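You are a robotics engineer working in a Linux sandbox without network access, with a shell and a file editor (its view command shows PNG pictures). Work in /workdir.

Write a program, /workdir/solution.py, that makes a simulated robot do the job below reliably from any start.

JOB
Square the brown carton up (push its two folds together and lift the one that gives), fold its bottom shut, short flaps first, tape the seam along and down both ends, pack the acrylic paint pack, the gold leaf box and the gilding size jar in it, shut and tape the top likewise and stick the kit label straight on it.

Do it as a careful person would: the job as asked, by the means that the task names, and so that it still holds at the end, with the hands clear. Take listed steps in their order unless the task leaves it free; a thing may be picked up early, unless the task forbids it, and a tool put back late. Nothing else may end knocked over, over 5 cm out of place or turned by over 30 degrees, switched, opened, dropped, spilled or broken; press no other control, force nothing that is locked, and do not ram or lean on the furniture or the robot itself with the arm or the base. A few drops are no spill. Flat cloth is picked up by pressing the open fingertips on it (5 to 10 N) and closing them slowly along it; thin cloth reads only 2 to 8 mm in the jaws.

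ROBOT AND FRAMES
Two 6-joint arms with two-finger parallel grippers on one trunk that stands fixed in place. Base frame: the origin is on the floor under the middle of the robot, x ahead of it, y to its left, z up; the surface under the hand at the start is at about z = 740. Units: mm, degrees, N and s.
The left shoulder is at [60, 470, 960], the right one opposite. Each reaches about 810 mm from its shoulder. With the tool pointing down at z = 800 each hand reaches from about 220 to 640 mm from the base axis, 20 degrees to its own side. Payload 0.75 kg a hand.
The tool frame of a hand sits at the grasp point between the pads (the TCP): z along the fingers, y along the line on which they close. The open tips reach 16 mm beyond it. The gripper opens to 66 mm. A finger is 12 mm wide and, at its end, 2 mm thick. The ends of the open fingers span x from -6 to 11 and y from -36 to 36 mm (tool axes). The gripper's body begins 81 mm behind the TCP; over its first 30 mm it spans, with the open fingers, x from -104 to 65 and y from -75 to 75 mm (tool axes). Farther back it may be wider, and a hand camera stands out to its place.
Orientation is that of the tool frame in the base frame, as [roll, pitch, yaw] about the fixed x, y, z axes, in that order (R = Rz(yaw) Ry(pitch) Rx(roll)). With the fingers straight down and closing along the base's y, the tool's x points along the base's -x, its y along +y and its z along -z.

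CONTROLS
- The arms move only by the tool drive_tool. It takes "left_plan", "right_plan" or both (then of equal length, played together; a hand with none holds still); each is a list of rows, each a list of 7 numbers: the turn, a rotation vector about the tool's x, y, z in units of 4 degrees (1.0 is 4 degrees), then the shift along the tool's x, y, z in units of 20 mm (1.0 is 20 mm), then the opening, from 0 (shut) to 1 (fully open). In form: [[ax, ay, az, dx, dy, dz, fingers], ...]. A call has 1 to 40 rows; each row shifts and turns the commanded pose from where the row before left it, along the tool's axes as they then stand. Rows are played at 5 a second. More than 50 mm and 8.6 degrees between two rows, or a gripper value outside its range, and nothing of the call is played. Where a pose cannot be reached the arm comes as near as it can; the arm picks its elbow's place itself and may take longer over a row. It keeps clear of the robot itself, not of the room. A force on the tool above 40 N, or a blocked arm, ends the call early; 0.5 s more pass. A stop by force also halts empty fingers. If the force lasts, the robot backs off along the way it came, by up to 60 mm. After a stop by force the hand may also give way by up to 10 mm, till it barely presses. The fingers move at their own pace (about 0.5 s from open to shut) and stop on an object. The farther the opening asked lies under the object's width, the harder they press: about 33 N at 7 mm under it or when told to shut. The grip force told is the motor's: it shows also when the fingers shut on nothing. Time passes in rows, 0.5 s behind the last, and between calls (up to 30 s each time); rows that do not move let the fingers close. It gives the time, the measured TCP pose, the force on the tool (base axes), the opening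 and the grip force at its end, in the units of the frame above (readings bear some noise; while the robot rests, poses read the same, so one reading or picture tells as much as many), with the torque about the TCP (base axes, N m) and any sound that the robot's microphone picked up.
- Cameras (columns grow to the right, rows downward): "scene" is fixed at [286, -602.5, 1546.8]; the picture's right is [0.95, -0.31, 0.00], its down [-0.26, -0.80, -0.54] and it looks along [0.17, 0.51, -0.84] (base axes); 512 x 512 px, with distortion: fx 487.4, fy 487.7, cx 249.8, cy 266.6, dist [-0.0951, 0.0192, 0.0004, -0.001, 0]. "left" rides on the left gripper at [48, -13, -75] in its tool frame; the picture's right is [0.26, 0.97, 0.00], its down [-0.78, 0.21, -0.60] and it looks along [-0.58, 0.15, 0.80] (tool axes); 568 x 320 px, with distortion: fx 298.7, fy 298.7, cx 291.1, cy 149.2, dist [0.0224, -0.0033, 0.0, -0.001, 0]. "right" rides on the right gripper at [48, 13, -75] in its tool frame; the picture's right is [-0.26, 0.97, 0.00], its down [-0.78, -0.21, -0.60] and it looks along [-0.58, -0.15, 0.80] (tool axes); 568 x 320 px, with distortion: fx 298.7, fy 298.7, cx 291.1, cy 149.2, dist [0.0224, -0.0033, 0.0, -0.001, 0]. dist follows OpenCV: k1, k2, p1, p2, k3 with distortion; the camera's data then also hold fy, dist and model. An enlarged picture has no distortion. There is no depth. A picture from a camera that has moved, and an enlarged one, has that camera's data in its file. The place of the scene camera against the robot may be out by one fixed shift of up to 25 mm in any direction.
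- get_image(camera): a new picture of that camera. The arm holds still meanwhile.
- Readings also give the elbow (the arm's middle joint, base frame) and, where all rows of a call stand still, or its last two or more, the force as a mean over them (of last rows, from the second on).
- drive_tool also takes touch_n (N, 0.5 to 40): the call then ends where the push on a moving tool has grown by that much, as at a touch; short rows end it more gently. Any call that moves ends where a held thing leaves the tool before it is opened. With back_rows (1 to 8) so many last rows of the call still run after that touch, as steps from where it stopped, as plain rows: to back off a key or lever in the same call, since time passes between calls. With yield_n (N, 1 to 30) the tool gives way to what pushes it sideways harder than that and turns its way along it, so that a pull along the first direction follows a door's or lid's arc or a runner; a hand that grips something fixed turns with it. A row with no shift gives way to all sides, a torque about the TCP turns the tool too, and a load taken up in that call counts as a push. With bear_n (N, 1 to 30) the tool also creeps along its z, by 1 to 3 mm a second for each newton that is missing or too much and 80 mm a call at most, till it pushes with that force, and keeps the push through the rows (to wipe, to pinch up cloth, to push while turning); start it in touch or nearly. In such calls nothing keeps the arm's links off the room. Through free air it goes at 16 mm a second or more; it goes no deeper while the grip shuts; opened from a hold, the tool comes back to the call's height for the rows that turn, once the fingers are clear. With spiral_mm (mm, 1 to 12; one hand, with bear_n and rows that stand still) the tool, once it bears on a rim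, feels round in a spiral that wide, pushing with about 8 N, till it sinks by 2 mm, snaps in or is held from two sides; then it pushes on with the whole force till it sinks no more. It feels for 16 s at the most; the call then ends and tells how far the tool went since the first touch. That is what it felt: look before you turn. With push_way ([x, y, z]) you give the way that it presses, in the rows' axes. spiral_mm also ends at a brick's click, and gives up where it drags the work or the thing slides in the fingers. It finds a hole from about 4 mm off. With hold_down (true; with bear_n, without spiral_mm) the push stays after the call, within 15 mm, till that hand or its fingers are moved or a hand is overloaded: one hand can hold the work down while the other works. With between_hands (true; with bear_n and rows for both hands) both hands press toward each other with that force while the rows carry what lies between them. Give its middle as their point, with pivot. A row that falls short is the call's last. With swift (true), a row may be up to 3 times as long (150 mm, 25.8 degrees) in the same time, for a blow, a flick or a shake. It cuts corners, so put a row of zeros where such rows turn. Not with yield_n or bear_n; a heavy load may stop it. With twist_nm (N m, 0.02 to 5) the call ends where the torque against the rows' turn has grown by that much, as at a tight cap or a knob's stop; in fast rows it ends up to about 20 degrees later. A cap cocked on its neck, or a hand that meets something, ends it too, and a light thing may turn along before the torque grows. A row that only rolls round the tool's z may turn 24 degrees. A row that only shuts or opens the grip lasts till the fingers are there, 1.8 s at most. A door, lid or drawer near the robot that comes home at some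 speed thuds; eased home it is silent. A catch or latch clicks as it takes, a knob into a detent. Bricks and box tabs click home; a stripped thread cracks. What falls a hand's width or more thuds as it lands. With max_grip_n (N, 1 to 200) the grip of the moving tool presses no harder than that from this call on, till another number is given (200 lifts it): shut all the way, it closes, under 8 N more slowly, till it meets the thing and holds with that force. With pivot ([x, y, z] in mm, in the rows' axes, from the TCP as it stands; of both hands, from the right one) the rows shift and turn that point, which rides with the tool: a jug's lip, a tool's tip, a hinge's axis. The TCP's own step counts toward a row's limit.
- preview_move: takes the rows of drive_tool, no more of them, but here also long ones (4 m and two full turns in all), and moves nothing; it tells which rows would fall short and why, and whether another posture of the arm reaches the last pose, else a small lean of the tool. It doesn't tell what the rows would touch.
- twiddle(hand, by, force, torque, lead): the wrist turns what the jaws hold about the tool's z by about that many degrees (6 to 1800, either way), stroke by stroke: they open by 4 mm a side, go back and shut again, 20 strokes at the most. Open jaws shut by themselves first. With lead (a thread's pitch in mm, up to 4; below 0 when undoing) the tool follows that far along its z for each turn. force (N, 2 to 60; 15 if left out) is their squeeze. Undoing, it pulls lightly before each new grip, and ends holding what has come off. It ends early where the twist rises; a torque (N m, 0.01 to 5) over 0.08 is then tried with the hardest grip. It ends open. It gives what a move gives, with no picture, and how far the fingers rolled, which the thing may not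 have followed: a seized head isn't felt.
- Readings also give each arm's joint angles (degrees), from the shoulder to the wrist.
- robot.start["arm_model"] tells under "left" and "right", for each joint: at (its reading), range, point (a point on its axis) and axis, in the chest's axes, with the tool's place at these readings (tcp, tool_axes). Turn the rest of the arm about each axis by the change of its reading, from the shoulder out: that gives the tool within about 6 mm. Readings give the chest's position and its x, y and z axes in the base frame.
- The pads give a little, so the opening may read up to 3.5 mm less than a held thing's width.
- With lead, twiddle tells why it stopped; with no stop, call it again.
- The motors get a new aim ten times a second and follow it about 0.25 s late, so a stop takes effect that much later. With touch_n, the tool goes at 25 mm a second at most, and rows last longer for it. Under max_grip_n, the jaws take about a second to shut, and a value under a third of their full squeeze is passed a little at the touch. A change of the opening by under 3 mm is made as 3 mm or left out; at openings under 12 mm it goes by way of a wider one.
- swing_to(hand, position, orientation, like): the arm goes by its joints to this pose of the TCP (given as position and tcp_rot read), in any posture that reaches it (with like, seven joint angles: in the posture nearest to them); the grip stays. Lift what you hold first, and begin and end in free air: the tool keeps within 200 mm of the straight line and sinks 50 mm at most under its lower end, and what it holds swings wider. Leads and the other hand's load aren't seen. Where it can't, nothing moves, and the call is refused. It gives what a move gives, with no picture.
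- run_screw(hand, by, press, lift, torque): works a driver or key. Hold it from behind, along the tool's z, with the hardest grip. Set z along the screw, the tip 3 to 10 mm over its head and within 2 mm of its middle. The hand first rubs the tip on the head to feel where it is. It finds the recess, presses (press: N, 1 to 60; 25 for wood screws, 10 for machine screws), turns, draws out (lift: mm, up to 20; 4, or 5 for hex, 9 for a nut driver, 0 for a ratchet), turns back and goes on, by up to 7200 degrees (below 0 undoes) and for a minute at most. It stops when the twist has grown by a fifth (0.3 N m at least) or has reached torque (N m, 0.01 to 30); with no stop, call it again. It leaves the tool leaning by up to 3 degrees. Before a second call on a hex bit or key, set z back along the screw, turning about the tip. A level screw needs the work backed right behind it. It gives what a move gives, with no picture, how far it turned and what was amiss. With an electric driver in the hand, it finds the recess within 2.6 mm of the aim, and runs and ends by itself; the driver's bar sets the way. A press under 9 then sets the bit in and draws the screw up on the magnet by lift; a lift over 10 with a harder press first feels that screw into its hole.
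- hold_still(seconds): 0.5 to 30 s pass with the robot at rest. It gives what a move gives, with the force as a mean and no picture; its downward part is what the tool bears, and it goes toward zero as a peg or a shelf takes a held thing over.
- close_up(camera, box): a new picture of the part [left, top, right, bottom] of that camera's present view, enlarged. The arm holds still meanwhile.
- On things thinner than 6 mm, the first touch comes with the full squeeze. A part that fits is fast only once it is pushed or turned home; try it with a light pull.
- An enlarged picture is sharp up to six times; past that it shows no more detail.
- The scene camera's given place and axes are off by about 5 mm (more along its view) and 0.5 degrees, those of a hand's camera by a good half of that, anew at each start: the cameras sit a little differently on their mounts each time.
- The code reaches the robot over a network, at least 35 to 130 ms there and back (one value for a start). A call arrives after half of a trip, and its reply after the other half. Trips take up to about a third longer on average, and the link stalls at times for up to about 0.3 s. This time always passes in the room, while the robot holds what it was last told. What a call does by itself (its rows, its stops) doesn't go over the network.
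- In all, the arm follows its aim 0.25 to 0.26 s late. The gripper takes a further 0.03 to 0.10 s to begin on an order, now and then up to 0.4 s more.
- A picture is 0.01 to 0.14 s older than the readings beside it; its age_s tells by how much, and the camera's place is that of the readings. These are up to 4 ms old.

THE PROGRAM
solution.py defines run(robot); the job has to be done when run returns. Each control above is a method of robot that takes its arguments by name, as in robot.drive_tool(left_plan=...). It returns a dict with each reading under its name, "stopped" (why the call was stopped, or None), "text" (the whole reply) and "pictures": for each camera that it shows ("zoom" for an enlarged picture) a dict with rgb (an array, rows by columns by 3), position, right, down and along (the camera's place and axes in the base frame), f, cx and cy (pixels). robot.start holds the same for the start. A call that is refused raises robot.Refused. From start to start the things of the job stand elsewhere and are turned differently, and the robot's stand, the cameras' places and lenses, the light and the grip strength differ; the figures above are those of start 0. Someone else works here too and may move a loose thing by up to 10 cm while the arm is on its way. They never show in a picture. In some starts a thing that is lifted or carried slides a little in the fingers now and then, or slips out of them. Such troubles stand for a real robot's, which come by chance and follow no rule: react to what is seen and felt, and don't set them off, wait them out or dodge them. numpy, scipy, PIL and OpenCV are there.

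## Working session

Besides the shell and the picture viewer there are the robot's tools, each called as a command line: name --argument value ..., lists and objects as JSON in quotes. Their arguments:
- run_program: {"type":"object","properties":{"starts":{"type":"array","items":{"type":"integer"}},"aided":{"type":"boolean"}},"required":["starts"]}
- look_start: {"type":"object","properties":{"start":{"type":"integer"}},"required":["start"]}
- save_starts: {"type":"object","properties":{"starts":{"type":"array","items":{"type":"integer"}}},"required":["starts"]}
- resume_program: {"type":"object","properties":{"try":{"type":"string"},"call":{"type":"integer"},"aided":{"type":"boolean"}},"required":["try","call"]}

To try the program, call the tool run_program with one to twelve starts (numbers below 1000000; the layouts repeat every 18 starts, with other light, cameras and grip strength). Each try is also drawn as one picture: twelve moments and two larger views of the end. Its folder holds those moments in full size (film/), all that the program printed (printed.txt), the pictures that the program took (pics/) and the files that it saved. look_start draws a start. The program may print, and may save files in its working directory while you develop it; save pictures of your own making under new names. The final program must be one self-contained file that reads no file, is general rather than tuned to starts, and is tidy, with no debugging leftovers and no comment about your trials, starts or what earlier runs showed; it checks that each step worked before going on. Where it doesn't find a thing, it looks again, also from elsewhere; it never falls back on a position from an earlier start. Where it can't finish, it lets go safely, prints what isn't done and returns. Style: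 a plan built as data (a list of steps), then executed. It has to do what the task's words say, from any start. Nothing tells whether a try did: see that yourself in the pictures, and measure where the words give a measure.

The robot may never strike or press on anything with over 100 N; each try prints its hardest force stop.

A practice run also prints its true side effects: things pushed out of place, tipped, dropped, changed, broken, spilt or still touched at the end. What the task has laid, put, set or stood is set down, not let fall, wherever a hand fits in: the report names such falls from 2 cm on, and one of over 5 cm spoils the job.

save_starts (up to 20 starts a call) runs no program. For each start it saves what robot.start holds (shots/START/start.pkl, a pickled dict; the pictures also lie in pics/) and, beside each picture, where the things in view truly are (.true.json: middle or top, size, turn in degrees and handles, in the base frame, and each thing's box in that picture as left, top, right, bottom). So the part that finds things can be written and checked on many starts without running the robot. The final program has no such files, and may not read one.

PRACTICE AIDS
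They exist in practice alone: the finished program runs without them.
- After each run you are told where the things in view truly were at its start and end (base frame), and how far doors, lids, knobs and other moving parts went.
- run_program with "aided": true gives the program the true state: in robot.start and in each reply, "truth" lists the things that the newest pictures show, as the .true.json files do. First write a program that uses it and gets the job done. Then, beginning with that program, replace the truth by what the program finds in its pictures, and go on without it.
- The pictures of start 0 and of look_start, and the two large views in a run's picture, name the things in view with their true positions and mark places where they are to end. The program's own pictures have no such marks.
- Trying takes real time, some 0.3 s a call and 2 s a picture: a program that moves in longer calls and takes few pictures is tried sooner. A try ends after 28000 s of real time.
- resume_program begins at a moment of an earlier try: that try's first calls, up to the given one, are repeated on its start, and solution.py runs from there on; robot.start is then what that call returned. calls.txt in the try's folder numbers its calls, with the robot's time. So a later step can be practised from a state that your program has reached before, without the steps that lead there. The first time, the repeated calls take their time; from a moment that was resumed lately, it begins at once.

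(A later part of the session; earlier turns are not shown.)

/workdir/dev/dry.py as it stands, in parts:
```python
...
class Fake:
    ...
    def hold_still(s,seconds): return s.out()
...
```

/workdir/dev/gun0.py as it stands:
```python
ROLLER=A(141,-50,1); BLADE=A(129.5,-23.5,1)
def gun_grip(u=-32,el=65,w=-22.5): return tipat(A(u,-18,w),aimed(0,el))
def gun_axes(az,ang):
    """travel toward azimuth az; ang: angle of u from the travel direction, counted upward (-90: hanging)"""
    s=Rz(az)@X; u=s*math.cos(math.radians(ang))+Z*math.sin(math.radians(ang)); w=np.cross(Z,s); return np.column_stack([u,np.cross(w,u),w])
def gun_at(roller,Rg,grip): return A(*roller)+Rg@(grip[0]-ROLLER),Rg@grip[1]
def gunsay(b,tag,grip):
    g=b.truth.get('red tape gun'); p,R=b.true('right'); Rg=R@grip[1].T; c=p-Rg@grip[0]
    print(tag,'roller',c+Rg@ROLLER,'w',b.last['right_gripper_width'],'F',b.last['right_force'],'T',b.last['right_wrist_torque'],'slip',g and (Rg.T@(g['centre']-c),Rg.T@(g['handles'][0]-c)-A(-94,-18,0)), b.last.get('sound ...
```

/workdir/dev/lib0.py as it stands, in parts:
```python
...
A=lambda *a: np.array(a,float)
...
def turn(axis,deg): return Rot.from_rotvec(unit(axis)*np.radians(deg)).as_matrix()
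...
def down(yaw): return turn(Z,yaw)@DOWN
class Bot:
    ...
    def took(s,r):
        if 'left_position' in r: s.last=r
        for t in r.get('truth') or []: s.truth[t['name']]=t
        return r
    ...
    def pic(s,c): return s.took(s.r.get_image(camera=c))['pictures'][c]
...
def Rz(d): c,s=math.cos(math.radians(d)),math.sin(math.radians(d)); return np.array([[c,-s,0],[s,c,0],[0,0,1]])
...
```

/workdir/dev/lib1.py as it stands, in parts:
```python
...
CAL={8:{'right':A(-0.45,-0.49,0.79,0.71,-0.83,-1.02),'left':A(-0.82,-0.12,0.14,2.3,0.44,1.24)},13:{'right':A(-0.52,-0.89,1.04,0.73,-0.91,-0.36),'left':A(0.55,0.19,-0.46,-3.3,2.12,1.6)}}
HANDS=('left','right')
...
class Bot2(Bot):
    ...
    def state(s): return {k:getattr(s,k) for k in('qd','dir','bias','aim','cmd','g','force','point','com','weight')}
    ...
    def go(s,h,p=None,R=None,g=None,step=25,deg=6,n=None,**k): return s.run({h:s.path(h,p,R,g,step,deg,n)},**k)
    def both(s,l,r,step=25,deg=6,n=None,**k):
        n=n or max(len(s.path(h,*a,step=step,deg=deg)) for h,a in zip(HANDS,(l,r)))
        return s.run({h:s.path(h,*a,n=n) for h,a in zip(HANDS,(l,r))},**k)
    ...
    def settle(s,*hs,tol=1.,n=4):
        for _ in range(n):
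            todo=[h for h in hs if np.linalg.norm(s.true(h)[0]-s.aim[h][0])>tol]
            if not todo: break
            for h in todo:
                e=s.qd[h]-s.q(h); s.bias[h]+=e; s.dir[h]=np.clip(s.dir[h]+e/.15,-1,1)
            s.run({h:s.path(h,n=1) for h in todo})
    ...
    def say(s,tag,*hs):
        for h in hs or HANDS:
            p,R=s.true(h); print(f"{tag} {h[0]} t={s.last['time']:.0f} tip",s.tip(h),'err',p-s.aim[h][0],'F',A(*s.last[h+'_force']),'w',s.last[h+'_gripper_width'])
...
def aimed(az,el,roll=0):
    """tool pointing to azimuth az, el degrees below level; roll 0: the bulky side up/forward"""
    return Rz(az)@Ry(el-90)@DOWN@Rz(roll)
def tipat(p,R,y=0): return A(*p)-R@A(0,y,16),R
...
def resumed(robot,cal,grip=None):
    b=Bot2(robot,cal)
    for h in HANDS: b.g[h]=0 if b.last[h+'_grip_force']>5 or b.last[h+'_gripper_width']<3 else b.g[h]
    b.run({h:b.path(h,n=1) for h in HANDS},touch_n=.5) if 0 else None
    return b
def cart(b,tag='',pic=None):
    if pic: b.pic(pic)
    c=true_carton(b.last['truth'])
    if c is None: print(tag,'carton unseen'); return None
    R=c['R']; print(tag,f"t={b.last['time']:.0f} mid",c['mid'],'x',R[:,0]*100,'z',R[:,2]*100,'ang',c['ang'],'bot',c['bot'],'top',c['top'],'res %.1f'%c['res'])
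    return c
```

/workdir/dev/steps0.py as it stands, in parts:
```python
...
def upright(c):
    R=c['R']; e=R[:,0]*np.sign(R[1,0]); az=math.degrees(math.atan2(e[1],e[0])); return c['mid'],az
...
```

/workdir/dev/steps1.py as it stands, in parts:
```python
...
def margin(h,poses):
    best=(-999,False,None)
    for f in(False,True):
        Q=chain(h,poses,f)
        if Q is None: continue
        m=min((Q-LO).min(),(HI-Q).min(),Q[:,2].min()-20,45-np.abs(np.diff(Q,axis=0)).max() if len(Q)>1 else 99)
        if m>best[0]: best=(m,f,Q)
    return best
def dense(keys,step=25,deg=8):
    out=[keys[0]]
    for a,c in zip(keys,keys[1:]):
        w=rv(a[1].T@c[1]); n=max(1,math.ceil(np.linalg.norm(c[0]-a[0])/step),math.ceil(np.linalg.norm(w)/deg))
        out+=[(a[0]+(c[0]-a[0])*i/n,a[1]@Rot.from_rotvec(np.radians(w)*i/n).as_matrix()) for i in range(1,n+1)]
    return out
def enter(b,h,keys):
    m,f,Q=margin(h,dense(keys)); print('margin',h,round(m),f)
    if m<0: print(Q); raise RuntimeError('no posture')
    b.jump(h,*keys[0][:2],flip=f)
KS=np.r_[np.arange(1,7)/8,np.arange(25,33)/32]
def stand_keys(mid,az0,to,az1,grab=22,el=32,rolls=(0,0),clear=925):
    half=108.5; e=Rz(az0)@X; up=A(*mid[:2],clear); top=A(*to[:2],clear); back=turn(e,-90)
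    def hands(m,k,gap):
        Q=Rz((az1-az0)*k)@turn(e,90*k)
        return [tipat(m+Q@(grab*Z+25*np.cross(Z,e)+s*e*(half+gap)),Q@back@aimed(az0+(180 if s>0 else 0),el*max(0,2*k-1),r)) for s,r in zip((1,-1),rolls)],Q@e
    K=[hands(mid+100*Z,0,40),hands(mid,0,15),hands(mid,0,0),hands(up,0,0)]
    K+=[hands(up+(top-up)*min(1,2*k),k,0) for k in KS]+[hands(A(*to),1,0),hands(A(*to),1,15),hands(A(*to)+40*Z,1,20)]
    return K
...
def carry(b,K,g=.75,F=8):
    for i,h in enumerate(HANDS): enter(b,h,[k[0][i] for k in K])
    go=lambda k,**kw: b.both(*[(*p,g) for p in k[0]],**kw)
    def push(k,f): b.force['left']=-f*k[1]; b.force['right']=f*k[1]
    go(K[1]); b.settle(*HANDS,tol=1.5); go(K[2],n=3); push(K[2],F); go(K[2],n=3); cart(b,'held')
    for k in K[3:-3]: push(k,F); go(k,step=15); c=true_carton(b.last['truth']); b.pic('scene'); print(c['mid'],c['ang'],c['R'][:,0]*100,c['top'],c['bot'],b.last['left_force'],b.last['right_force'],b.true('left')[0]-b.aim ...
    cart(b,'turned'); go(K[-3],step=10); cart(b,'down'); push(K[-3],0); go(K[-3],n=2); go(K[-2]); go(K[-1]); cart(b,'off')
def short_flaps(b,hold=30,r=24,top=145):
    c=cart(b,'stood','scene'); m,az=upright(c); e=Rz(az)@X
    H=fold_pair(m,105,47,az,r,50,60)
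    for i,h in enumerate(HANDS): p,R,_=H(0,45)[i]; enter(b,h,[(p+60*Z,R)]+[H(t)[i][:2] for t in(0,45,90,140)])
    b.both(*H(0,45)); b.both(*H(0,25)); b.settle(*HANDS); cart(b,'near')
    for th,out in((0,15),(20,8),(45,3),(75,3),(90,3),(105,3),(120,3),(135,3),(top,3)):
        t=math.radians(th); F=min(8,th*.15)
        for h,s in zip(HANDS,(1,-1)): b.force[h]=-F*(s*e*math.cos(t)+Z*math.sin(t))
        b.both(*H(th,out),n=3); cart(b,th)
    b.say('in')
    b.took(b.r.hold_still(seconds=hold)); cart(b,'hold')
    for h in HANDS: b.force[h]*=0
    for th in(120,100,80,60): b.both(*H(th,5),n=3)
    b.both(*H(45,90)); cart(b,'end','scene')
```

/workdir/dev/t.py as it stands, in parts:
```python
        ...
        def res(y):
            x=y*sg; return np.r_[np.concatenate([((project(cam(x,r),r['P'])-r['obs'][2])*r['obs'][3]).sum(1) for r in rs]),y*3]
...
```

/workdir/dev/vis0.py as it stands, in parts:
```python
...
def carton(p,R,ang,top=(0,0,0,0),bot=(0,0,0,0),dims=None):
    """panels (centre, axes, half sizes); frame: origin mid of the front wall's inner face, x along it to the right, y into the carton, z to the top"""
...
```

resume_program --try "runs/031_start13" --call 54 --aided true

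```text
start 13: the program ran to its end; ended at 120 s after 42 calls; force stops 0; side effects: none; picture: runs/034_start13/film.png
truly, at the start (base frame, mm): brown carton middle [410.0, -125.0, 742.0], turned -90.0 degrees; acrylic paint pack middle [320.0, 199.0, 754.0], turned 149.0 degrees; brown carton inside top [365.0, -125.0, 818.0], turned -90.0 degrees; gold leaf box middle [301.0, 39.0, 756.0], turned 50.0 degrees; gilding size jar middle [423.0, 211.0, 760.0], turned 166.0 degrees; kit label middle [505.0, 90.0, 815.0], turned -90.0 degrees; brown carton left bottom flap middle [325.0, -95.0, 748.0], turned to 0.0 degrees (shut 90.0, open 0.0); brown carton front bottom flap middle [321.0, -125.0, 742.0], turned to 0.0 degrees (shut 90.0, open 0.0); brown carton left wall middle [410.0, -95.0, 748.0], turned to 2.0 degrees (shut 90.0, open 0.0); brown carton back bottom flap middle [321.0, -275.0, 751.0], turned to 0.0 degrees (shut 90.0, open 0.0); brown carton back wall middle [410.0, -275.0, 751.0], turned to 178.0 degrees (shut 90.0, open 0.0); brown carton right bottom flap middle [325.0, -305.0, 744.0], turned to -0.0 degrees (shut 90.0, open 0.0); brown carton left top flap middle [495.0, -95.0, 748.0], turned to 0.0 degrees (shut 90.0, open 0.0); label feeder middle [531.0, 90.0, 777.0], turned -90.0 degrees; brown carton front top flap middle [499.0, -125.0, 742.0], turned to 0.0 degrees (shut 90.0, open 0.0); brown carton right wall middle [410.0, -305.0, 744.0], turned to 2.0 degrees (shut 90.0, open 0.0)
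truly, at the end (base frame, mm): brown carton middle [293.0, -197.0, 866.0], turned -12.0 degrees; acrylic paint pack middle [320.0, 199.0, 754.0], turned 149.0 degrees; gold leaf box middle [333.0, 363.0, 756.0], turned 89.0 degrees; kit label middle [505.0, 90.0, 815.0], turned -90.0 degrees; brown carton right bottom flap middle [408.0, -144.0, 951.0], turned to 1.1 degrees (shut 90.0, open 0.0); brown carton back bottom flap middle [316.0, -46.0, 955.0], turned to 1.4 degrees (shut 90.0, open 0.0); brown carton right wall middle [409.0, -144.0, 866.0], turned to 94.0 degrees (shut 90.0, open 0.0); brown carton back wall middle [316.0, -45.0, 866.0], turned to 86.0 degrees (shut 90.0, open 0.0); brown carton left bottom flap middle [200.0, -98.0, 951.0], turned to -0.5 degrees (shut 90.0, open 0.0); brown carton left wall middle [200.0, -98.0, 866.0], turned to 94.0 degrees (shut 90.0, open 0.0); brown carton right top flap middle [409.0, -144.0, 782.0], turned to -0.0 degrees (shut 90.0, open 0.0); brown carton back top flap middle [316.0, -45.0, 778.0], turned to -0.6 degrees (shut 90.0, open 0.0); brown carton front bottom flap middle [293.0, -196.0, 955.0], turned to 1.0 degrees (shut 90.0, open 0.0); brown carton left top flap middle [201.0, -98.0, 782.0], turned to 1.2 degrees (shut 90.0, open 0.0); brown carton front top flap middle [293.0, -196.0, 778.0], turned to 1.2 degrees (shut 90.0, open 0.0); label feeder middle [531.0, 90.0, 777.0], turned -90.0 degrees
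truly, parts that move: brown carton left bottom flap turns from 90 (shut) to 0 (open) degrees: 0 at the start, -5 to 0 on the way, -0.5 at the end; brown carton front bottom flap turns from 90 (shut) to 0 (open) degrees: 0 at the start, 0 to 1.3 on the way, 1 at the end; brown carton left wall turns from 90 (shut) to 0 (open) degrees: 2 at the start, 2 to 95.1 on the way, 94 at the end; brown carton back bottom flap turns from 90 (shut) to 0 (open) degrees: 0 at the start, 0 to 2.1 on the way, 1.4 at the end; brown carton back wall turns from 90 (shut) to 0 (open) degrees: 178 at the start, 84.9 to 178 on the way, 86 at the end; brown carton right bottom flap turns from 90 (shut) to 0 (open) degrees: -0 at the start, -0 to 1.3 on the way, 1.1 at the end; brown carton left top flap turns from 90 (shut) to 0 (open) degrees: 0 at the start, 0 to 1.3 on the way, 1.2 at the end; brown carton front top flap turns from 90 (shut) to 0 (open) degrees: 0 at the start, 0 to 12.5 on the way, 1.2 at the end
.1 -115.7  928.6] 88.5 [ 15.1 -98.8   3.8] [ nan -0.  -1.   1.3] [ 1.3 -0.   0.   0. ] [1.9, 8.4, -6.5] [-2.8, -16.0, 2.3] [-2.2 -0.8 -1.9] [ 5.3 -5.9 -0.5]
[ 355.5 -105.6  931.9] 88.1 [ 27.7 -96.    4.9] [ nan -0.  -1.   1.3] [nan -0.  0.  0.] [-0.4, 6.8, -6.2] [-1.1, -15.6, 2.6] [-3.3 -1.4 -0.7] [ 5.6 -5.7 -0.4]
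[342.9 -94.  934.3] 88.1 [ 39.5 -91.7   5.7] [ nan -0.  -1.   1.3] [nan -0.  0.  0.] [-2.5, 5.5, -5.6] [-0.7, -14.9, 1.0] [-3.9 -1.   0.4] [ 5.2 -4.6 -0.3]
[346.6 -92.6 933.5] 88.5 [ 48.3 -87.    9.8] [ 1.2 -0.  -1.   1.3] [nan -0.  0.  0.] [-7.9, 14.4, -8.4] [-1.0, -15.0, 2.3] [-1.7  2.7 -5. ] [ 3.4 -5.   0.3]
[350.2 -91.9 934.2] 88.5 [ 59.2 -79.8  10.9] [ 1.2 -0.  -1.   1.3] [nan -0.  0.  0.] [-8.6, 14.2, -7.8] [0.1, -14.8, -0.1] [-2.   2.9 -5.8] [ 4.9 -6.6  1. ]
[290.4 -94.4 897.6] 87.6 [ 90.6 -35.2  23.4] [ 1.4 -0.  -0.9  1.3] [nan  0.  0. -0.] [-0.8, 0.9, -7.0] [-8.8, -3.2, 1.7] [4.2 0.2 2.4] [-30.3  32.3   2. ]
[293.4 -90.6 888.5] 88.3 [ 94.3 -30.3  13.7] [ 1.4 -0.  -0.9  1.3] [ 1.  0.  0. -0.] [-0.1, 0.6, -6.4] [-9.1, -3.5, 1.9] [9.6 3.2 2.9] [-28.4  29.3   2.1]
[294.1 -90.7 886.8] 88.4 [ 94.6 -30.   12. ] [ 1.4 -0.  -0.9  1.3] [ 1.  0.  0. -0.] [0.7, 1.7, -5.3] [-9.7, -5.2, 0.5] [12.   4.2  2.8] [-28.7  30.3   2.1]
[294.3 -90.9 885. ] 88.7 [ 95.3 -28.6   9.5] [ 1.4 -0.  -0.9  1.3] [ 1.  0.  0. -0.] [0.0, 0.9, -5.6] [-10.5, -6.0, 0.0] [12.4  4.4  3.3] [-29.1  30.6   2.6]
[294.1 -91.9 884. ] 89.2 [ 95.6 -28.    8.2] [ 1.4 -0.  -0.9  1.3] [ 1.  0.  0. -0.] [0.6, 1.0, -5.3] [-12.0, -5.4, -0.8] [12.7  4.8  3.1] [-29.9  31.3   2.8]
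[294.1 -92.  882.3] 89.7 [ 96.2 -26.8   5.9] [ 1.4 -0.  -0.9  1.3] [ 1.  0.  0. -0.] [0.6, 1.0, -5.1] [-13.3, -7.1, -0.5] [13.6  5.2  3.5] [-30.3  31.7   2.4]
[292.9 -93.7 880.6] 91.3 [ 96.6 -25.8   3.2] [ 1.4 -0.  -0.9  1.3] [ 1.  0.  0. -0.] [-0.7, 1.3, -5.6] [-12.5, -7.2, 0.2] [12.7  4.   3.8] [-30.7  32.1   2.5]
[293.2 -92.7 878.7] 91.4 [ 97.1 -23.9   0.9] [ 1.5 -0.  -0.9  1.3] [ 1.   0.3  0.  -0. ] [-0.1, 2.4, -5.1] [-15.2, -8.8, -0.6] [15.5  5.5  3.7] [-31.3  32.6   2.6]
turned t=114 mid [293.2 -92.7 878.7] x [ 97.1 -23.9   0.9] z [ -5.2 -17.2  98.4] ang 91.4 bot [ 1.   0.3  0.  -0. ] top [ 1.5 -0.  -0.9  1.3] res 1.1
down t=116 mid [ 302.1 -110.6  865.9] x [ 98.4 -17.8   0. ] z [ -0.1  -0.6 100. ] ang 86.6 bot [ 1.   1.3  2.1 -4.6] top [11.3 -0.  -4.7  1.3] res 0.9
off t=120 mid [ 304.5 -121.   866.3] x [ 97.6 -21.7  -0. ] z [  0.   0. 100.] ang 94.0 bot [ 1.   1.1  1.4 -0.5] top [ 1.2 -0.  -0.6  1.2] res 0.7
```

```bash
cd /workdir; ls runs/034_start13/pics/*png | tr '\n' ' '; F=($(ls runs/034_start13/pics/*_scene.png)); python - "${F[@]}" <<'E'
import sys,cv2,numpy as np
fs=sys.argv[1:][-10:-6]
cv2.imwrite('/workdir/v/a.jpg',np.hstack([cv2.resize(cv2.imread(f)[60:400,90:330],None,fx=1.6,fy=1.6,interpolation=cv2.INTER_CUBIC) for f in fs]))
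E
```

```text
runs/034_start13/pics/068_scene.png runs/034_start13/pics/069_scene.png runs/034_start13/pics/080_scene.png runs/034_start13/pics/082_scene.png runs/034_start13/pics/084_scene.png runs/034_start13/pics/086_scene.png runs/034_start13/pics/088_scene.png runs/034_start13/pics/090_scene.png runs/034_start13/pics/092_scene.png runs/034_start13/pics/094_scene.png runs/034_start13/pics/096_scene.png runs/034_start13/pics/098_scene.png runs/034_start13/pics/100_scene.png runs/034_start13/pics/102_scene.png runs/034_start13/pics/104_scene.png runs/034_start13/pics/106_scene.png runs/034_start13/pics/108_scene.png 
```

View /workdir/v/a.jpg

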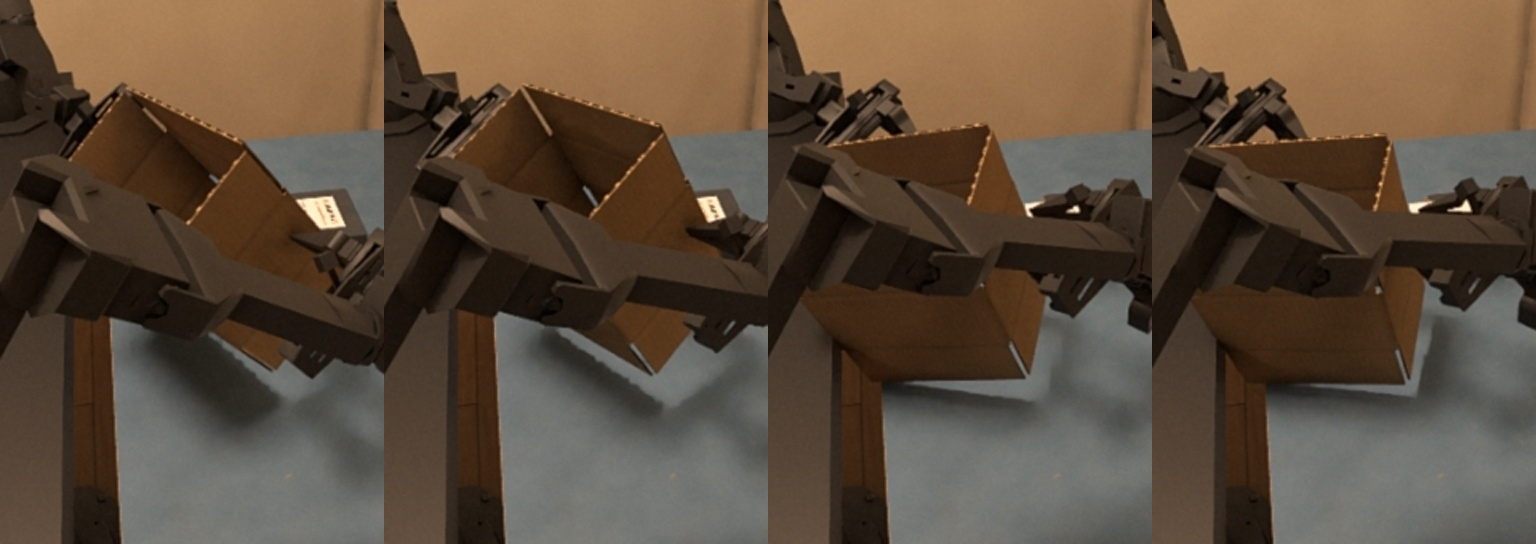

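```bash
cd /workdir; python - <<'E'
import re
s=open('dev/steps1.py').read()
s=s.replace("KS=np.r_[np.arange(1,7)/8,np.arange(25,33)/32]","KS=np.arange(1,9)/8")
s=re.sub(r"push\(k,F\); go\(k,step=15\);.*","push(k,F); go(k,step=15)",s)
s=s.replace("half=108.5","half=111")
s+='''
def pinch_turn(b,c,to,az1,h='right',side=1,F=15,lift=0):
    m,az=upright(c); top=m[2]+125.5
    def at(m,a,dz=0,flip=0): return A(*m[:2],top-12+dz)+side*76.75*(Rz(a+90)@X),down(a+flip)
    ks=lambda f:[at(m,az,50,f)]+[at(m+(A(*to,0)-m)*k,az+(az1-az)*k,0,f) for k in np.linspace(0,1,13)]
    f=max((0,180),key=lambda f:margin(h,ks(f))[0]); K=ks(f); enter(b,h,K)
    b.go(h,g=.5,n=2); b.settle(h); b.go(h,*K[1],step=15); b.settle(h,n=2); cart(b,'at')
    b.go(h,g=0,n=6,max_grip_n=F); cart(b,'pinched'); b.say('',h)
    for i in(2,6,10): b.run({h:[(p+lift*Z,R,0) for p,R in dense([b.aim[h]]+K[i:i+4],10,4)[1:]]}); cart(b,i)
    b.settle(h,n=2); b.go(h,g=.5,n=3); b.go(h,K[-1][0]+60*Z); cart(b,'turned')
'''
open('dev/steps1.py','w').write(s)
E
cat > dev/e11.py <<'E'
def run(robot):
    b=resumed(robot,CAL[13])
    c=cart(b,'squared','scene')
    m,az=upright(c)
    carry(b,stand_keys(m,az,(360,-85,865.5),90,el=0,rolls=(180,180)),F=8)
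    short_flaps(b)
    b.go('left',A(250,250,1100)); c=cart(b,'later','scene')
    pinch_turn(b,c,(370,-85),175)
    b.pic('scene')
    pickle.dump(b.state(),open('state.pkl','wb'))
E
dev/mk.sh lib0.py vis0.py lib1.py gun0.py steps0.py steps1.py e11.py
```

```text
(no output)
```

resume_program --try "runs/031_start13" --call 54 --aided true

```text
start 13: the program ran to its end; ended at 195 s after 61 calls; force stops 0; side effects: none; picture: runs/035_start13/film.png
truly, at the start (base frame, mm): brown carton middle [410.0, -125.0, 742.0], turned -90.0 degrees; acrylic paint pack middle [320.0, 199.0, 754.0], turned 149.0 degrees; brown carton inside top [365.0, -125.0, 818.0], turned -90.0 degrees; gold leaf box middle [301.0, 39.0, 756.0], turned 50.0 degrees; gilding size jar middle [423.0, 211.0, 760.0], turned 166.0 degrees; kit label middle [505.0, 90.0, 815.0], turned -90.0 degrees; brown carton left bottom flap middle [325.0, -95.0, 748.0], turned to 0.0 degrees (shut 90.0, open 0.0); brown carton front bottom flap middle [321.0, -125.0, 742.0], turned to 0.0 degrees (shut 90.0, open 0.0); brown carton left wall middle [410.0, -95.0, 748.0], turned to 2.0 degrees (shut 90.0, open 0.0); brown carton back bottom flap middle [321.0, -275.0, 751.0], turned to 0.0 degrees (shut 90.0, open 0.0); brown carton back wall middle [410.0, -275.0, 751.0], turned to 178.0 degrees (shut 90.0, open 0.0); brown carton right bottom flap middle [325.0, -305.0, 744.0], turned to -0.0 degrees (shut 90.0, open 0.0); brown carton left top flap middle [495.0, -95.0, 748.0], turned to 0.0 degrees (shut 90.0, open 0.0); label feeder middle [531.0, 90.0, 777.0], turned -90.0 degrees; brown carton front top flap middle [499.0, -125.0, 742.0], turned to 0.0 degrees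 (shut 90.0, open 0.0); brown carton right wall middle [410.0, -305.0, 744.0], turned to 2.0 degrees (shut 90.0, open 0.0)
truly, at the end (base frame, mm): brown carton middle [334.0, -157.0, 866.0], turned -5.0 degrees; acrylic paint pack middle [320.0, 199.0, 754.0], turned 149.0 degrees; brown carton inside top [341.0, -81.0, 911.0], turned -5.0 degrees; gold leaf box middle [333.0, 363.0, 756.0], turned 89.0 degrees; kit label middle [505.0, 90.0, 815.0], turned -90.0 degrees; brown carton front bottom flap middle [334.0, -157.0, 955.0], turned to 0.4 degrees (shut 90.0, open 0.0); brown carton right bottom flap middle [466.0, -95.0, 951.0], turned to 1.4 degrees (shut 90.0, open 0.0); brown carton left bottom flap middle [256.0, -75.0, 951.0], turned to 1.4 degrees (shut 90.0, open 0.0); brown carton back bottom flap middle [388.0, -14.0, 955.0], turned to 0.0 degrees (shut 90.0, open 0.0); brown carton right wall middle [467.0, -96.0, 866.0], turned to 73.8 degrees (shut 90.0, open 0.0); brown carton left wall middle [255.0, -75.0, 866.0], turned to 73.8 degrees (shut 90.0, open 0.0); brown carton back wall middle [388.0, -14.0, 866.0], turned to 106.2 degrees (shut 90.0, open 0.0); brown carton front top flap middle [334.0, -157.0, 778.0], turned to 0.2 degrees (shut 90.0, open 0.0); brown carton right top flap middle [468.0, -96.0, 782.0], turned to -0.6 degrees (shut 90.0, open 0.0); brown carton left top flap middle [255.0, -75.0, 782.0], turned to 1.2 degrees (shut 90.0, open 0.0); brown carton back top flap middle [388.0, -14.0, 778.0], turned to 1.2 degrees (shut 90.0, open 0.0)
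truly, parts that move: brown carton left bottom flap turns from 90 (shut) to 0 (open) degrees: 0 at the start, 0 to 13.2 on the way, 1.4 at the end; brown carton front bottom flap turns from 90 (shut) to 0 (open) degrees: 0 at the start, 0 to 1.3 on the way, 0.4 at the end; brown carton left wall turns from 90 (shut) to 0 (open) degrees: 2 at the start, 2 to 91.7 on the way, 73.8 at the end; brown carton back bottom flap turns from 90 (shut) to 0 (open) degrees: 0 at the start, 0 to 0 on the way, 0 at the end; brown carton back wall turns from 90 (shut) to 0 (open) degrees: 178 at the start, 88.3 to 178 on the way, 106.2 at the end; brown carton right bottom flap turns from 90 (shut) to 0 (open) degrees: -0 at the start, -0 to 13.4 on the way, 1.4 at the end; brown carton left top flap turns from 90 (shut) to 0 (open) degrees: 0 at the start, 0 to 1.3 on the way, 1.2 at the end; brown carton front top flap turns from 90 (shut) to 0 (open) degrees: 0 at the start, -3.7 to 0.9 on the way, 0.2 at the end
0. ] z [  0.1   0.  100. ] ang 88.3 bot [ 1.3 13.4  0.  13.2] top [ 0.9 -0.  -0.4  1.3] res 0.8
75 t=128 mid [346.2 -84.4 866.3] x [ 59.5 -80.4   0.1] z [  0.    0.1 100. ] ang 47.3 bot [0.9 2.  0.  1.7] top [ 0.9 -0.  -0.4  1.3] res 0.7
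90 t=130 mid [348.8 -85.5 866.3] x [ 59.5 -80.4   0.1] z [  0.    0.1 100. ] ang 47.5 bot [0.9 1.6 0.  1.6] top [ 0.8 -0.  -0.3  1.3] res 0.7
105 t=131 mid [351.9 -84.9 866.3] x [ 59.3 -80.5  -0. ] z [ -0.  -0. 100.] ang 48.0 bot [0.9 1.5 0.  1.6] top [-0.9 -0.   2.1  1.3] res 0.7
120 t=132 mid [353.9 -84.5 866.3] x [ 59.4 -80.5   0.1] z [ -0.    0.1 100. ] ang 47.4 bot [0.9 1.5 0.  1.5] top [-2.3 -0.   2.7  1.3] res 0.7
135 t=134 mid [355.1 -83.4 866.1] x [ 59.3 -80.5   0. ] z [  0.    0.1 100. ] ang 47.4 bot [0.9 1.5 0.  1.5] top [-3.5 -0.5  4.   1.3] res 0.9
145 t=135 mid [359.5 -80.9 866.1] x [ 55.8 -83.   -0.2] z [  0.   -0.2 100. ] ang 50.1 bot [0.9 1.5 0.  1.5] top [-3.6 -0.6  4.3  1.3] res 0.9
in l t=135 tip [368.4  10.1 890.8] err [ 7.5 11.  -6.5] F [ 3.6 -4.9  1.8] w 0.0
in r t=135 tip [ 368.7 -170.1  913.1] err [ 6.4  2.4 15.4] F [ 1.4  3.1 19.5] w 0.0
hold t=166 mid [363.3 -79.6 867. ] x [ 52.1 -85.3  -0.9] z [ -0.1  -1.1 100. ] ang 52.6 bot [0.9 1.5 0.  1.5] top [-3.7 -0.6  4.4  1.3] res 1.2
end t=172 mid [355.7 -69.5 866.3] x [ 63.1 -77.6  -0.1] z [  0.   -0.1 100. ] ang 65.1 bot [0.9 1.4 0.  1.4] top [-0.7 -0.6  1.2  1.2] res 0.7
later t=175 mid [355.7 -69.5 866.3] x [ 63.1 -77.6  -0.1] z [  0.   -0.1 100. ] ang 65.1 bot [0.9 1.4 0.  1.4] top [-0.7 -0.6  1.2  1.2] res 0.7
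margin right 38 False
at t=181 mid [355.7 -69.5 866.3] x [ 63.1 -77.6  -0.1] z [  0.   -0.1 100. ] ang 65.1 bot [0.9 1.4 0.  1.4] top [-0.7 -0.6  1.2  1.2] res 0.7
pinched t=185 mid [347.4 -62.5 866.6] x [ 63.  -77.6  -0. ] z [  0.1   0.1 100. ] ang 73.6 bot [0.1 1.4 0.  1.4] top [ 0.2 -0.6  1.2  1.2] res 0.7
 r t=185 tip [ 296.1 -117.2  964.1] err [0.  0.7 0.2] F [-1.1 -2.2  0.5] w 2.6
2 t=186 mid [351.8 -70.2 867.3] x [ 80.7 -59.1  -0.4] z [  0.5  -0.1 100. ] ang 73.6 bot [0.2 1.4 0.  1.4] top [ 0.2 -0.6  1.2  1.2] res 1.1
6 t=187 mid [355.4 -78.2 867.2] x [ 93.2 -36.3  -0.1] z [  0.3   0.3 100. ] ang 73.7 bot [0.2 1.4 0.  1.4] top [ 0.2 -0.6  1.2  1.2] res 1.1
10 t=189 mid [361.  -85.9 867.5] x [ 99.5 -10.3  -0.5] z [  0.6   0.5 100. ] ang 73.7 bot [0.2 1.4 0.  1.4] top [ 0.2 -0.6  1.2  1.2] res 1.0
turned t=194 mid [361.  -85.3 866.3] x [99.6 -9.  -0. ] z [  0.  -0. 100.] ang 73.8 bot [0.4 1.4 0.  1.4] top [ 0.2 -0.6  1.2  1.2] res 0.7
```

```bash
cd /workdir; cat $(ls -d runs/* | tail -1)/printed.txt | cut -c1-165 | head -26
```

```text
squared t=81 mid [ 407.6 -130.1  818.8] x [  -2.3 -100.    -0.1] z [-100.     2.3   -0.1] ang 91.7 bot [nan -0.  0.  0.] top [ nan -0.  -1.   1.3] res 0.7
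margin left 18 False
margin right 26 False
held t=98 mid [ 408.6 -132.2  818.6] x [  -1.4 -100.    -0.2] z [-100.     1.4    0.1] ang 89.8 bot [ 1.3 -0.   0.   0. ] top [ nan -0.  -1.   1.3] res 1.3
turned t=109 mid [360.3 -86.9 921.9] x [   1.1 -100.    -1. ] z [ -0.4  -1.  100. ] ang 88.5 bot [ 1.3 -0.   0.   0. ] top [ nan -0.  -1.   1.3] res 1.2
down t=111 mid [361.  -86.5 867.1] x [   1.1 -100.    -0.8] z [  0.1  -0.8 100. ] ang 88.6 bot [ 1.3 -0.   0.   0. ] top [ nan -0.  -0.6  1.3] res 1.0
off t=114 mid [361.5 -87.  866.4] x [   0.6 -100.    -0. ] z [ -0.1  -0.  100. ] ang 88.7 bot [ 1.3 -0.   0.   0. ] top [ nan -0.  -0.4  1.3] res 0.7
stood t=114 mid [361.5 -87.  866.4] x [   0.6 -100.    -0. ] z [ -0.1  -0.  100. ] ang 88.7 bot [ 1.3 -0.   0.   0. ] top [ nan -0.  -0.4  1.3] res 0.7
margin left 36 False
margin right 37 False
near t=123 mid [359.7 -87.5 866.3] x [   2.3 -100.     0. ] z [  0.1   0.  100. ] ang 88.4 bot [ 1.3 -0.   0.   0. ] top [ 0.9 -0.  -0.4  1.3] res 0.7
0 t=124 mid [359.7 -87.5 866.3] x [   2.3 -100.     0. ] z [  0.1   0.  100. ] ang 88.4 bot [ 1.3 -0.   0.   0. ] top [ 0.9 -0.  -0.4  1.3] res 0.7
20 t=126 mid [359.7 -87.1 866.3] x [   2.6 -100.    -0. ] z [  0.1  -0.  100. ] ang 88.3 bot [1.3 3.4 0.  3.9] top [ 0.9 -0.  -0.4  1.3] res 0.7
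45 t=127 mid [359.7 -87.  866.3] x [   2.6 -100.    -0. ] z [  0.1   0.  100. ] ang 88.3 bot [ 1.3 13.4  0.  13.2] top [ 0.9 -0.  -0.4  1.3] res 0.8
75 t=128 mid [346.2 -84.4 866.3] x [ 59.5 -80.4   0.1] z [  0.    0.1 100. ] ang 47.3 bot [0.9 2.  0.  1.7] top [ 0.9 -0.  -0.4  1.3] res 0.7
90 t=130 mid [348.8 -85.5 866.3] x [ 59.5 -80.4   0.1] z [  0.    0.1 100. ] ang 47.5 bot [0.9 1.6 0.  1.6] top [ 0.8 -0.  -0.3  1.3] res 0.7
105 t=131 mid [351.9 -84.9 866.3] x [ 59.3 -80.5  -0. ] z [ -0.  -0. 100.] ang 48.0 bot [0.9 1.5 0.  1.6] top [-0.9 -0.   2.1  1.3] res 0.7
120 t=132 mid [353.9 -84.5 866.3] x [ 59.4 -80.5   0.1] z [ -0.    0.1 100. ] ang 47.4 bot [0.9 1.5 0.  1.5] top [-2.3 -0.   2.7  1.3] res 0.7
135 t=134 mid [355.1 -83.4 866.1] x [ 59.3 -80.5   0. ] z [  0.    0.1 100. ] ang 47.4 bot [0.9 1.5 0.  1.5] top [-3.5 -0.5  4.   1.3] res 0.9
145 t=135 mid [359.5 -80.9 866.1] x [ 55.8 -83.   -0.2] z [  0.   -0.2 100. ] ang 50.1 bot [0.9 1.5 0.  1.5] top [-3.6 -0.6  4.3  1.3] res 0.9
in l t=135 tip [368.4  10.1 890.8] err [ 7.5 11.  -6.5] F [ 3.6 -4.9  1.8] w 0.0
in r t=135 tip [ 368.7 -170.1  913.1] err [ 6.4  2.4 15.4] F [ 1.4  3.1 19.5] w 0.0
hold t=166 mid [363.3 -79.6 867. ] x [ 52.1 -85.3  -0.9] z [ -0.1  -1.1 100. ] ang 52.6 bot [0.9 1.5 0.  1.5] top [-3.7 -0.6  4.4  1.3] res 1.2
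end t=172 mid [355.7 -69.5 866.3] x [ 63.1 -77.6  -0.1] z [  0.   -0.1 100. ] ang 65.1 bot [0.9 1.4 0.  1.4] top [-0.7 -0.6  1.2  1.2] res 0.7
later t=175 mid [355.7 -69.5 866.3] x [ 63.1 -77.6  -0.1] z [  0.   -0.1 100. ] ang 65.1 bot [0.9 1.4 0.  1.4] top [-0.7 -0.6  1.2  1.2] res 0.7
margin right 38 False
```

```bash
cd /workdir; cat > dev/col0.py <<'E'
def hexa(a,b,gap=7):
    """surface points of the solid between two quadrilaterals"""
    V=np.array([a,b],float); n=lambda d:np.linspace(0,1,int(np.linalg.norm(d,axis=-1).max()/gap)+2)
    u,v,w=np.meshgrid(n(V[:,[1,2]]-V[:,[0,3]]),n(V[:,[3,2]]-V[:,[0,1]]),n(V[1]-V[0]),indexing='ij')
    k=(u%1==0)|(v%1==0)|(w%1==0); u,v,w=(t[k][:,None] for t in(u,v,w))
    f=lambda Q:(1-u)*(1-v)*Q[0]+u*(1-v)*Q[1]+u*v*Q[2]+(1-u)*v*Q[3]
    return (1-w)*f(V[0])+w*f(V[1])
def quad(x0,x1,y0,y1,z): return [(x0,y0,z),(x1,y0,z),(x1,y1,z),(x0,y1,z)]
def hand_cloud(g,gap=7):
    o=33*g; F=[]
    for s in(-1,1):
        F+=[hexa(quad(-6,9,s*o,s*(o+2),17),quad(-26,26,s*(o+6),s*(o+27),-50),gap),hexa(quad(-26,26,s*(o+6),s*(o+27),-50),quad(-26,26,s*(o+6),s*(o+27),-70),gap)]
    B=[hexa(quad(-30,30,-75,75,-70),quad(-30,30,-75,75,-97),gap),hexa(quad(-30,30,-35,35,-97),quad(-30,30,-30,30,-200),2*gap),
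       hexa(quad(36,65,-27,27,-64),quad(30,65,-27,27,-92),gap),
       hexa([(-92,-21,-82),(-104,-21,-105),(-104,21,-105),(-92,21,-82)],[(-50,-21,-102),(-60,-21,-130),(-60,21,-130),(-50,21,-102)],gap),
       hexa(quad(-60,-30,-21,21,-105),quad(-60,-30,-21,21,-135),gap)]
    return np.vstack(F),np.vstack(B)
def gaps(P,boxes):
    C,Ax,S=boxes; d=np.abs(np.einsum('bij,nbi->nbj',Ax,P[:,None]-C))-S
    return np.linalg.norm(np.maximum(d,0),axis=2)+np.minimum(d.max(2),0)
def join(*bs): return tuple(np.concatenate(x) for x in zip(*bs))
def block(c,size,yaw=0): return np.array([c],float),Rz(yaw)[None],np.array([size],float)/2
def standing(mid,az,up=(0,0,0,0),dn=(0,0,0,0)): R=Rz(az); return carton(A(*mid)-75*R[:,1],R,90,up,dn)
E
cat > dev/t3.py <<'E'
import runpy; globals().update(runpy.run_path('/workdir/solution.py'))
from scipy.spatial import cKDTree
m=A(360,-85,865.5); res=[]
for g in(0,.5):
  Fi,Bo=hand_cloud(g,6); P=np.vstack([Fi[Fi[:,2]<-5],Bo])
  for el in(60,70,80,90):
    for roll in(0,30,60,90,120,150,180):
      for lean in(-20,-10,0,10,20):
        for side in(-25,-12,0,12,25):
          R=turn(Y,lean)@aimed(-90,el,roll); w=99
          for th,r in((135,42),(90,55),(45,58)):
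            t=math.radians(th); tip=m+A(side,105,47)+r*A(0,-math.sin(t),math.cos(t))+3.5*A(0,math.cos(t),math.sin(t))
            Q=(P-A(0,0,17))@R.T+tip; bx=standing(m,90,(0,th,0,th)); Q=Q[::2]
            d=gaps(Q[Q[:,2]<1030],tuple(x[[0,1,6,7]] for x in bx)).min(); w=min(w,d,Q[:,1].min()-m[1]-5)
            if w<3: break
          res.append((round(w,1),g,el,roll,lean,side))
for g in(0,.5): print(*[r for r in sorted(res,reverse=True) if r[1]==g][:8],sep='\n')
E
dev/mk.sh lib0.py vis0.py lib1.py gun0.py col0.py steps0.py steps1.py; time python dev/t3.py | sed 's/np.float64//'
```

```text
((12.9), 0, 60, 90, -10, -12)
((12.6), 0, 60, 90, 0, -25)
((11.5), 0, 60, 90, 10, -25)
((11.1), 0, 60, 60, 10, -25)
((9.4), 0, 60, 90, -10, 0)
((9.0), 0, 60, 90, 0, -12)
((7.7), 0, 60, 60, 0, -25)
((6.4), 0, 60, 120, 10, -25)
((12.9), 0.5, 60, 90, -10, -12)
((12.6), 0.5, 60, 90, 0, -25)
((11.5), 0.5, 60, 90, 10, -25)
((11.1), 0.5, 60, 60, 10, -25)
((9.4), 0.5, 60, 90, -10, 0)
((9.0), 0.5, 60, 90, 0, -12)
((6.4), 0.5, 60, 120, 10, -25)
((6.4), 0.5, 60, 60, 0, -25)
real	0m3.186s
user	0m2.594s
sys	0m0.127s
```

```bash
cd /workdir; python - <<'E'
s=open('dev/steps1.py').read()
a=s.index('def short_flaps'); z=s.index('def pinch_turn')
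s=s[:a]+'''def flap_tip(m,n,half,hz,th,r,out=0):
    t=math.radians(th); d=-n*math.sin(t)+Z*math.cos(t); o=n*math.cos(t)+Z*math.sin(t)
    return m+n*half+hz*Z+r*d+(5.5+out)*o,o
def short_flaps(b,holds=(30,),top=138,el=64):
    c=cart(b,'stood','scene'); m,az=upright(c); e=Rz(az)@X; side=-15*(Rz(az-90)@X)
    def H(th,r,out=0):
        o=[]; k=np.clip((th-30)/80,0,1)
        for s in(1,-1):
            p,n=flap_tip(m,s*e,105,47,th,r,out); o.append((*tipat(p+side,turn(e,-5*k)@aimed(az+(180 if s>0 else 0),40+(el-40)*k,90*s)),0))
        return o
    way=[(0,60,0),(15,60,0),(30,60,1),(45,60,2),(60,58,2),(75,55,3),(90,52,3),(105,48,4),(120,44,4),(top,42,5)]
    for i,h in enumerate(HANDS): p,R,_=H(0,60,30)[i]; enter(b,h,[(p+50*Z,R)]+[H(t,r)[i][:2] for t,r,_ in way])
    b.both(*H(0,60,30)); b.both(*H(0,60,8)); b.settle(*HANDS); cart(b,'near')
    def go(th,r,F,out=0):
        for h,s in zip(HANDS,(1,-1)): b.force[h]=-F*flap_tip(m,s*e,105,47,th,r)[1]
        b.both(*H(th,r,out),n=3)
    for w in way: go(*w); cart(b,w[0])
    for T in holds:
        go(*way[-2]); go(*way[-1]); b.say('in')
        for _ in range(max(1,T//30)): b.took(b.r.hold_still(seconds=min(30,T)))
        cart(b,'hold')
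        for th,r,_ in way[:3:-1]: go(th,r,0,3)
        cart(b,'rel'); b.took(b.r.hold_still(seconds=5)); cart(b,'rel')
        if T!=holds[-1]:
            for w in way[5:]: go(*w)
    b.both(*H(45,60,70)); cart(b,'end','scene')
'''+s[z:]
open('dev/steps1.py','w').write(s)
E
cat > dev/e11.py <<'E'
def run(robot):
    b=resumed(robot,CAL[13])
    short_flaps(b,(10,30,60))
    b.go('left',A(250,250,1100)); c=cart(b,'later','scene')
    pinch_turn(b,c,(370,-85),175)
    b.pic('scene')
    pickle.dump(b.state(),open('state.pkl','wb'))
E
dev/mk.sh lib0.py vis0.py lib1.py gun0.py col0.py steps0.py steps1.py e11.py;  grep -n -E "get_image|swing" runs/035_start13/calls.txt | tr '\n' ';'
```

```text
1:1 2.4 s swing_to;19:19 29.4 s swing_to;20:20 33.2 s swing_to;22:22 35.2 s get_image;54:54 81.2 s get_image;55:55 81.3 s get_image;56:56 86.7 s swing_to;57:57 91.9 s swing_to;76:76 113.6 s get_image;77:77 116.0 s swing_to;78:78 118.3 s swing_to;99:99 172.2 s get_image;101:101 174.8 s get_image;102:102 176.4 s swing_to;115:115 194.6 s get_image;
```

resume_program --try "runs/035_start13" --call 76 --aided true

```text
start 13: the program ran to its end; ended at 338 s after 82 calls; force stops 0; side effects: none; picture: runs/036_start13/film.png
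truly, at the start (base frame, mm): brown carton middle [410.0, -125.0, 742.0], turned -90.0 degrees; acrylic paint pack middle [320.0, 199.0, 754.0], turned 149.0 degrees; brown carton inside top [365.0, -125.0, 818.0], turned -90.0 degrees; gold leaf box middle [301.0, 39.0, 756.0], turned 50.0 degrees; gilding size jar middle [423.0, 211.0, 760.0], turned 166.0 degrees; kit label middle [505.0, 90.0, 815.0], turned -90.0 degrees; brown carton left bottom flap middle [325.0, -95.0, 748.0], turned to 0.0 degrees (shut 90.0, open 0.0); brown carton front bottom flap middle [321.0, -125.0, 742.0], turned to 0.0 degrees (shut 90.0, open 0.0); brown carton left wall middle [410.0, -95.0, 748.0], turned to 2.0 degrees (shut 90.0, open 0.0); brown carton back bottom flap middle [321.0, -275.0, 751.0], turned to 0.0 degrees (shut 90.0, open 0.0); brown carton back wall middle [410.0, -275.0, 751.0], turned to 178.0 degrees (shut 90.0, open 0.0); brown carton right bottom flap middle [325.0, -305.0, 744.0], turned to -0.0 degrees (shut 90.0, open 0.0); brown carton left top flap middle [495.0, -95.0, 748.0], turned to 0.0 degrees (shut 90.0, open 0.0); label feeder middle [531.0, 90.0, 777.0], turned -90.0 degrees; brown carton front top flap middle [499.0, -125.0, 742.0], turned to 0.0 degrees (shut 90.0, open 0.0); brown carton right wall middle [410.0, -305.0, 744.0], turned to 2.0 degrees (shut 90.0, open 0.0)
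truly, at the end (base frame, mm): brown carton middle [365.0, -161.0, 866.0], turned -5.0 degrees; acrylic paint pack middle [320.0, 199.0, 754.0], turned 149.0 degrees; brown carton inside top [372.0, -84.0, 911.0], turned -5.0 degrees; gold leaf box middle [333.0, 363.0, 756.0], turned 89.0 degrees; kit label middle [505.0, 90.0, 815.0], turned -90.0 degrees; brown carton front bottom flap middle [365.0, -160.0, 955.0], turned to 0.4 degrees (shut 90.0, open 0.0); brown carton left bottom flap middle [305.0, -80.0, 921.0], turned to 78.4 degrees (shut 90.0, open 0.0); brown carton right bottom flap middle [444.0, -89.0, 921.0], turned to 78.0 degrees (shut 90.0, open 0.0); brown carton back bottom flap middle [385.0, -8.0, 955.0], turned to 0.0 degrees (shut 90.0, open 0.0); brown carton left wall middle [268.0, -75.0, 866.0], turned to 87.5 degrees (shut 90.0, open 0.0); brown carton right wall middle [481.0, -94.0, 866.0], turned to 87.5 degrees (shut 90.0, open 0.0); brown carton back wall middle [385.0, -8.0, 866.0], turned to 92.5 degrees (shut 90.0, open 0.0); brown carton front top flap middle [365.0, -160.0, 778.0], turned to 0.8 degrees (shut 90.0, open 0.0); brown carton left top flap middle [269.0, -75.0, 782.0], turned to 1.2 degrees (shut 90.0, open 0.0); brown carton right top flap middle [481.0, -94.0, 782.0], turned to -0.0 degrees (shut 90.0, open 0.0); brown carton back top flap middle [385.0, -9.0, 778.0], turned to 1.0 degrees (shut 90.0, open 0.0)
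truly, parts that move: brown carton left bottom flap turns from 90 (shut) to 0 (open) degrees: 0 at the start, 0 to 130.3 on the way, 78.4 at the end; brown carton front bottom flap turns from 90 (shut) to 0 (open) degrees: 0 at the start, -1 to 1.3 on the way, 0.4 at the end; brown carton left wall turns from 90 (shut) to 0 (open) degrees: 2 at the start, 2 to 91.7 on the way, 87.5 at the end; brown carton back bottom flap turns from 90 (shut) to 0 (open) degrees: 0 at the start, 0 to 0 on the way, 0 at the end; brown carton back wall turns from 90 (shut) to 0 (open) degrees: 178 at the start, 88.3 to 178 on the way, 92.5 at the end; brown carton right bottom flap turns from 90 (shut) to 0 (open) degrees: -0 at the start, -0 to 129.8 on the way, 78 at the end; brown carton left top flap turns from 90 (shut) to 0 (open) degrees: 0 at the start, 0 to 1.3 on the way, 1.2 at the end; brown carton front top flap turns from 90 (shut) to 0 (open) degrees: 0 at the start, 0 to 3.5 on the way, 0.8 at the end
12.7 888.3] err [2.2 1.5 2.5] F [  7.3 -13.5   0.4] w 0.0
in r t=179 tip [ 345.6 -158.9  888.2] err [-1.3  0.9  2.4] F [0.8 4.9 9.6] w 0.0
hold t=209 mid [359.5 -88.4 866.1] x [   1.6 -100.    -0.2] z [ -0.2  -0.2 100. ] ang 88.5 bot [  1.2 129.6   0.  130. ] top [ 1.5 -0.   1.2  1.3] res 2.6
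rel t=217 mid [360.4 -88.4 866. ] x [   0.9 -100.    -0.1] z [ -0.   -0.1 100. ] ang 88.8 bot [ 1.2 78.1  0.  78.3] top [ 0.9 -0.   1.6  1.3] res 1.4
rel t=222 mid [360.4 -88.4 866. ] x [   0.9 -100.    -0.1] z [ -0.   -0.1 100. ] ang 88.8 bot [ 1.2 78.1  0.  78.3] top [ 0.9 -0.   1.6  1.3] res 1.4
in l t=231 tip [348.7 -13.  887.8] err [2.6 1.2 2. ] F [  5.8 -13.9   0.2] w 0.0
in r t=231 tip [ 344.6 -158.9  888.2] err [-2.3  0.9  2.4] F [-0.3  4.   8.6] w 0.0
hold t=293 mid [360.2 -88.4 866. ] x [   1.3 -100.    -0.1] z [  0.1  -0.1 100. ] ang 88.7 bot [  1.2 129.6   0.  129.7] top [ 1.2 -0.   1.1  1.2] res 2.6
rel t=300 mid [360.6 -88.2 866. ] x [   0.8 -100.    -0.1] z [ -0.   -0.1 100. ] ang 88.7 bot [ 1.2 78.1  0.  78.5] top [ 0.9 -0.   1.4  1.2] res 1.4
rel t=306 mid [360.6 -88.2 866. ] x [   0.8 -100.    -0.1] z [ -0.   -0.1 100. ] ang 88.7 bot [ 1.2 78.1  0.  78.5] top [ 0.9 -0.   1.4  1.2] res 1.4
end t=307 mid [360.6 -88.2 866. ] x [   0.8 -100.    -0.1] z [ -0.   -0.1 100. ] ang 88.7 bot [ 1.2 78.1  0.  78.5] top [ 0.9 -0.   1.4  1.2] res 1.4
later t=310 mid [360.6 -88.2 866. ] x [   0.8 -100.    -0.1] z [ -0.   -0.1 100. ] ang 88.7 bot [ 1.2 78.1  0.  78.5] top [ 0.9 -0.   1.4  1.2] res 1.4
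margin right 36 False
at t=323 mid [360.6 -88.2 866. ] x [   0.8 -100.    -0.1] z [ -0.   -0.1 100. ] ang 88.7 bot [ 1.2 78.1  0.  78.5] top [ 0.9 -0.   1.4  1.2] res 1.4
pinched t=326 mid [360.5 -88.1 866.5] x [  -0.4 -100.    -0.2] z [ -0.   -0.2 100. ] ang 88.6 bot [ 0.1 78.1  0.  78.5] top [ 0.9 -0.   1.2  1.2] res 1.8
 r t=326 tip [285.4 -85.7 963.7] err [1.4 2.9 0.2] F [ 3.3  7.  -0.1] w 2.6
2 t=328 mid [365.5 -90.1 867.3] x [ 47.1 -88.2   0.3] z [  1.    0.9 100. ] ang 87.4 bot [-0.6 78.   0.  78.5] top [ 0.9 -0.   1.   1.2] res 2.0
6 t=330 mid [369.9 -87.1 868.3] x [ 83.3 -55.3   0.5] z [  0.9   2.2 100. ] ang 87.4 bot [-1.  78.   0.  78.5] top [ 0.9 -0.   1.   1.2] res 1.5
10 t=332 mid [376.  -83.2 867.6] x [ 99.5 -10.2   0.1] z [  0.    1.5 100. ] ang 87.4 bot [-0.4 78.   0.  78.5] top [ 0.9 -0.   1.   1.2] res 1.7
turned t=338 mid [374.8 -84.4 866. ] x [99.6 -8.8 -0. ] z [  0.    0.1 100. ] ang 87.5 bot [ 0.4 78.   0.  78.4] top [ 0.8 -0.   1.   1.2] res 1.5
```

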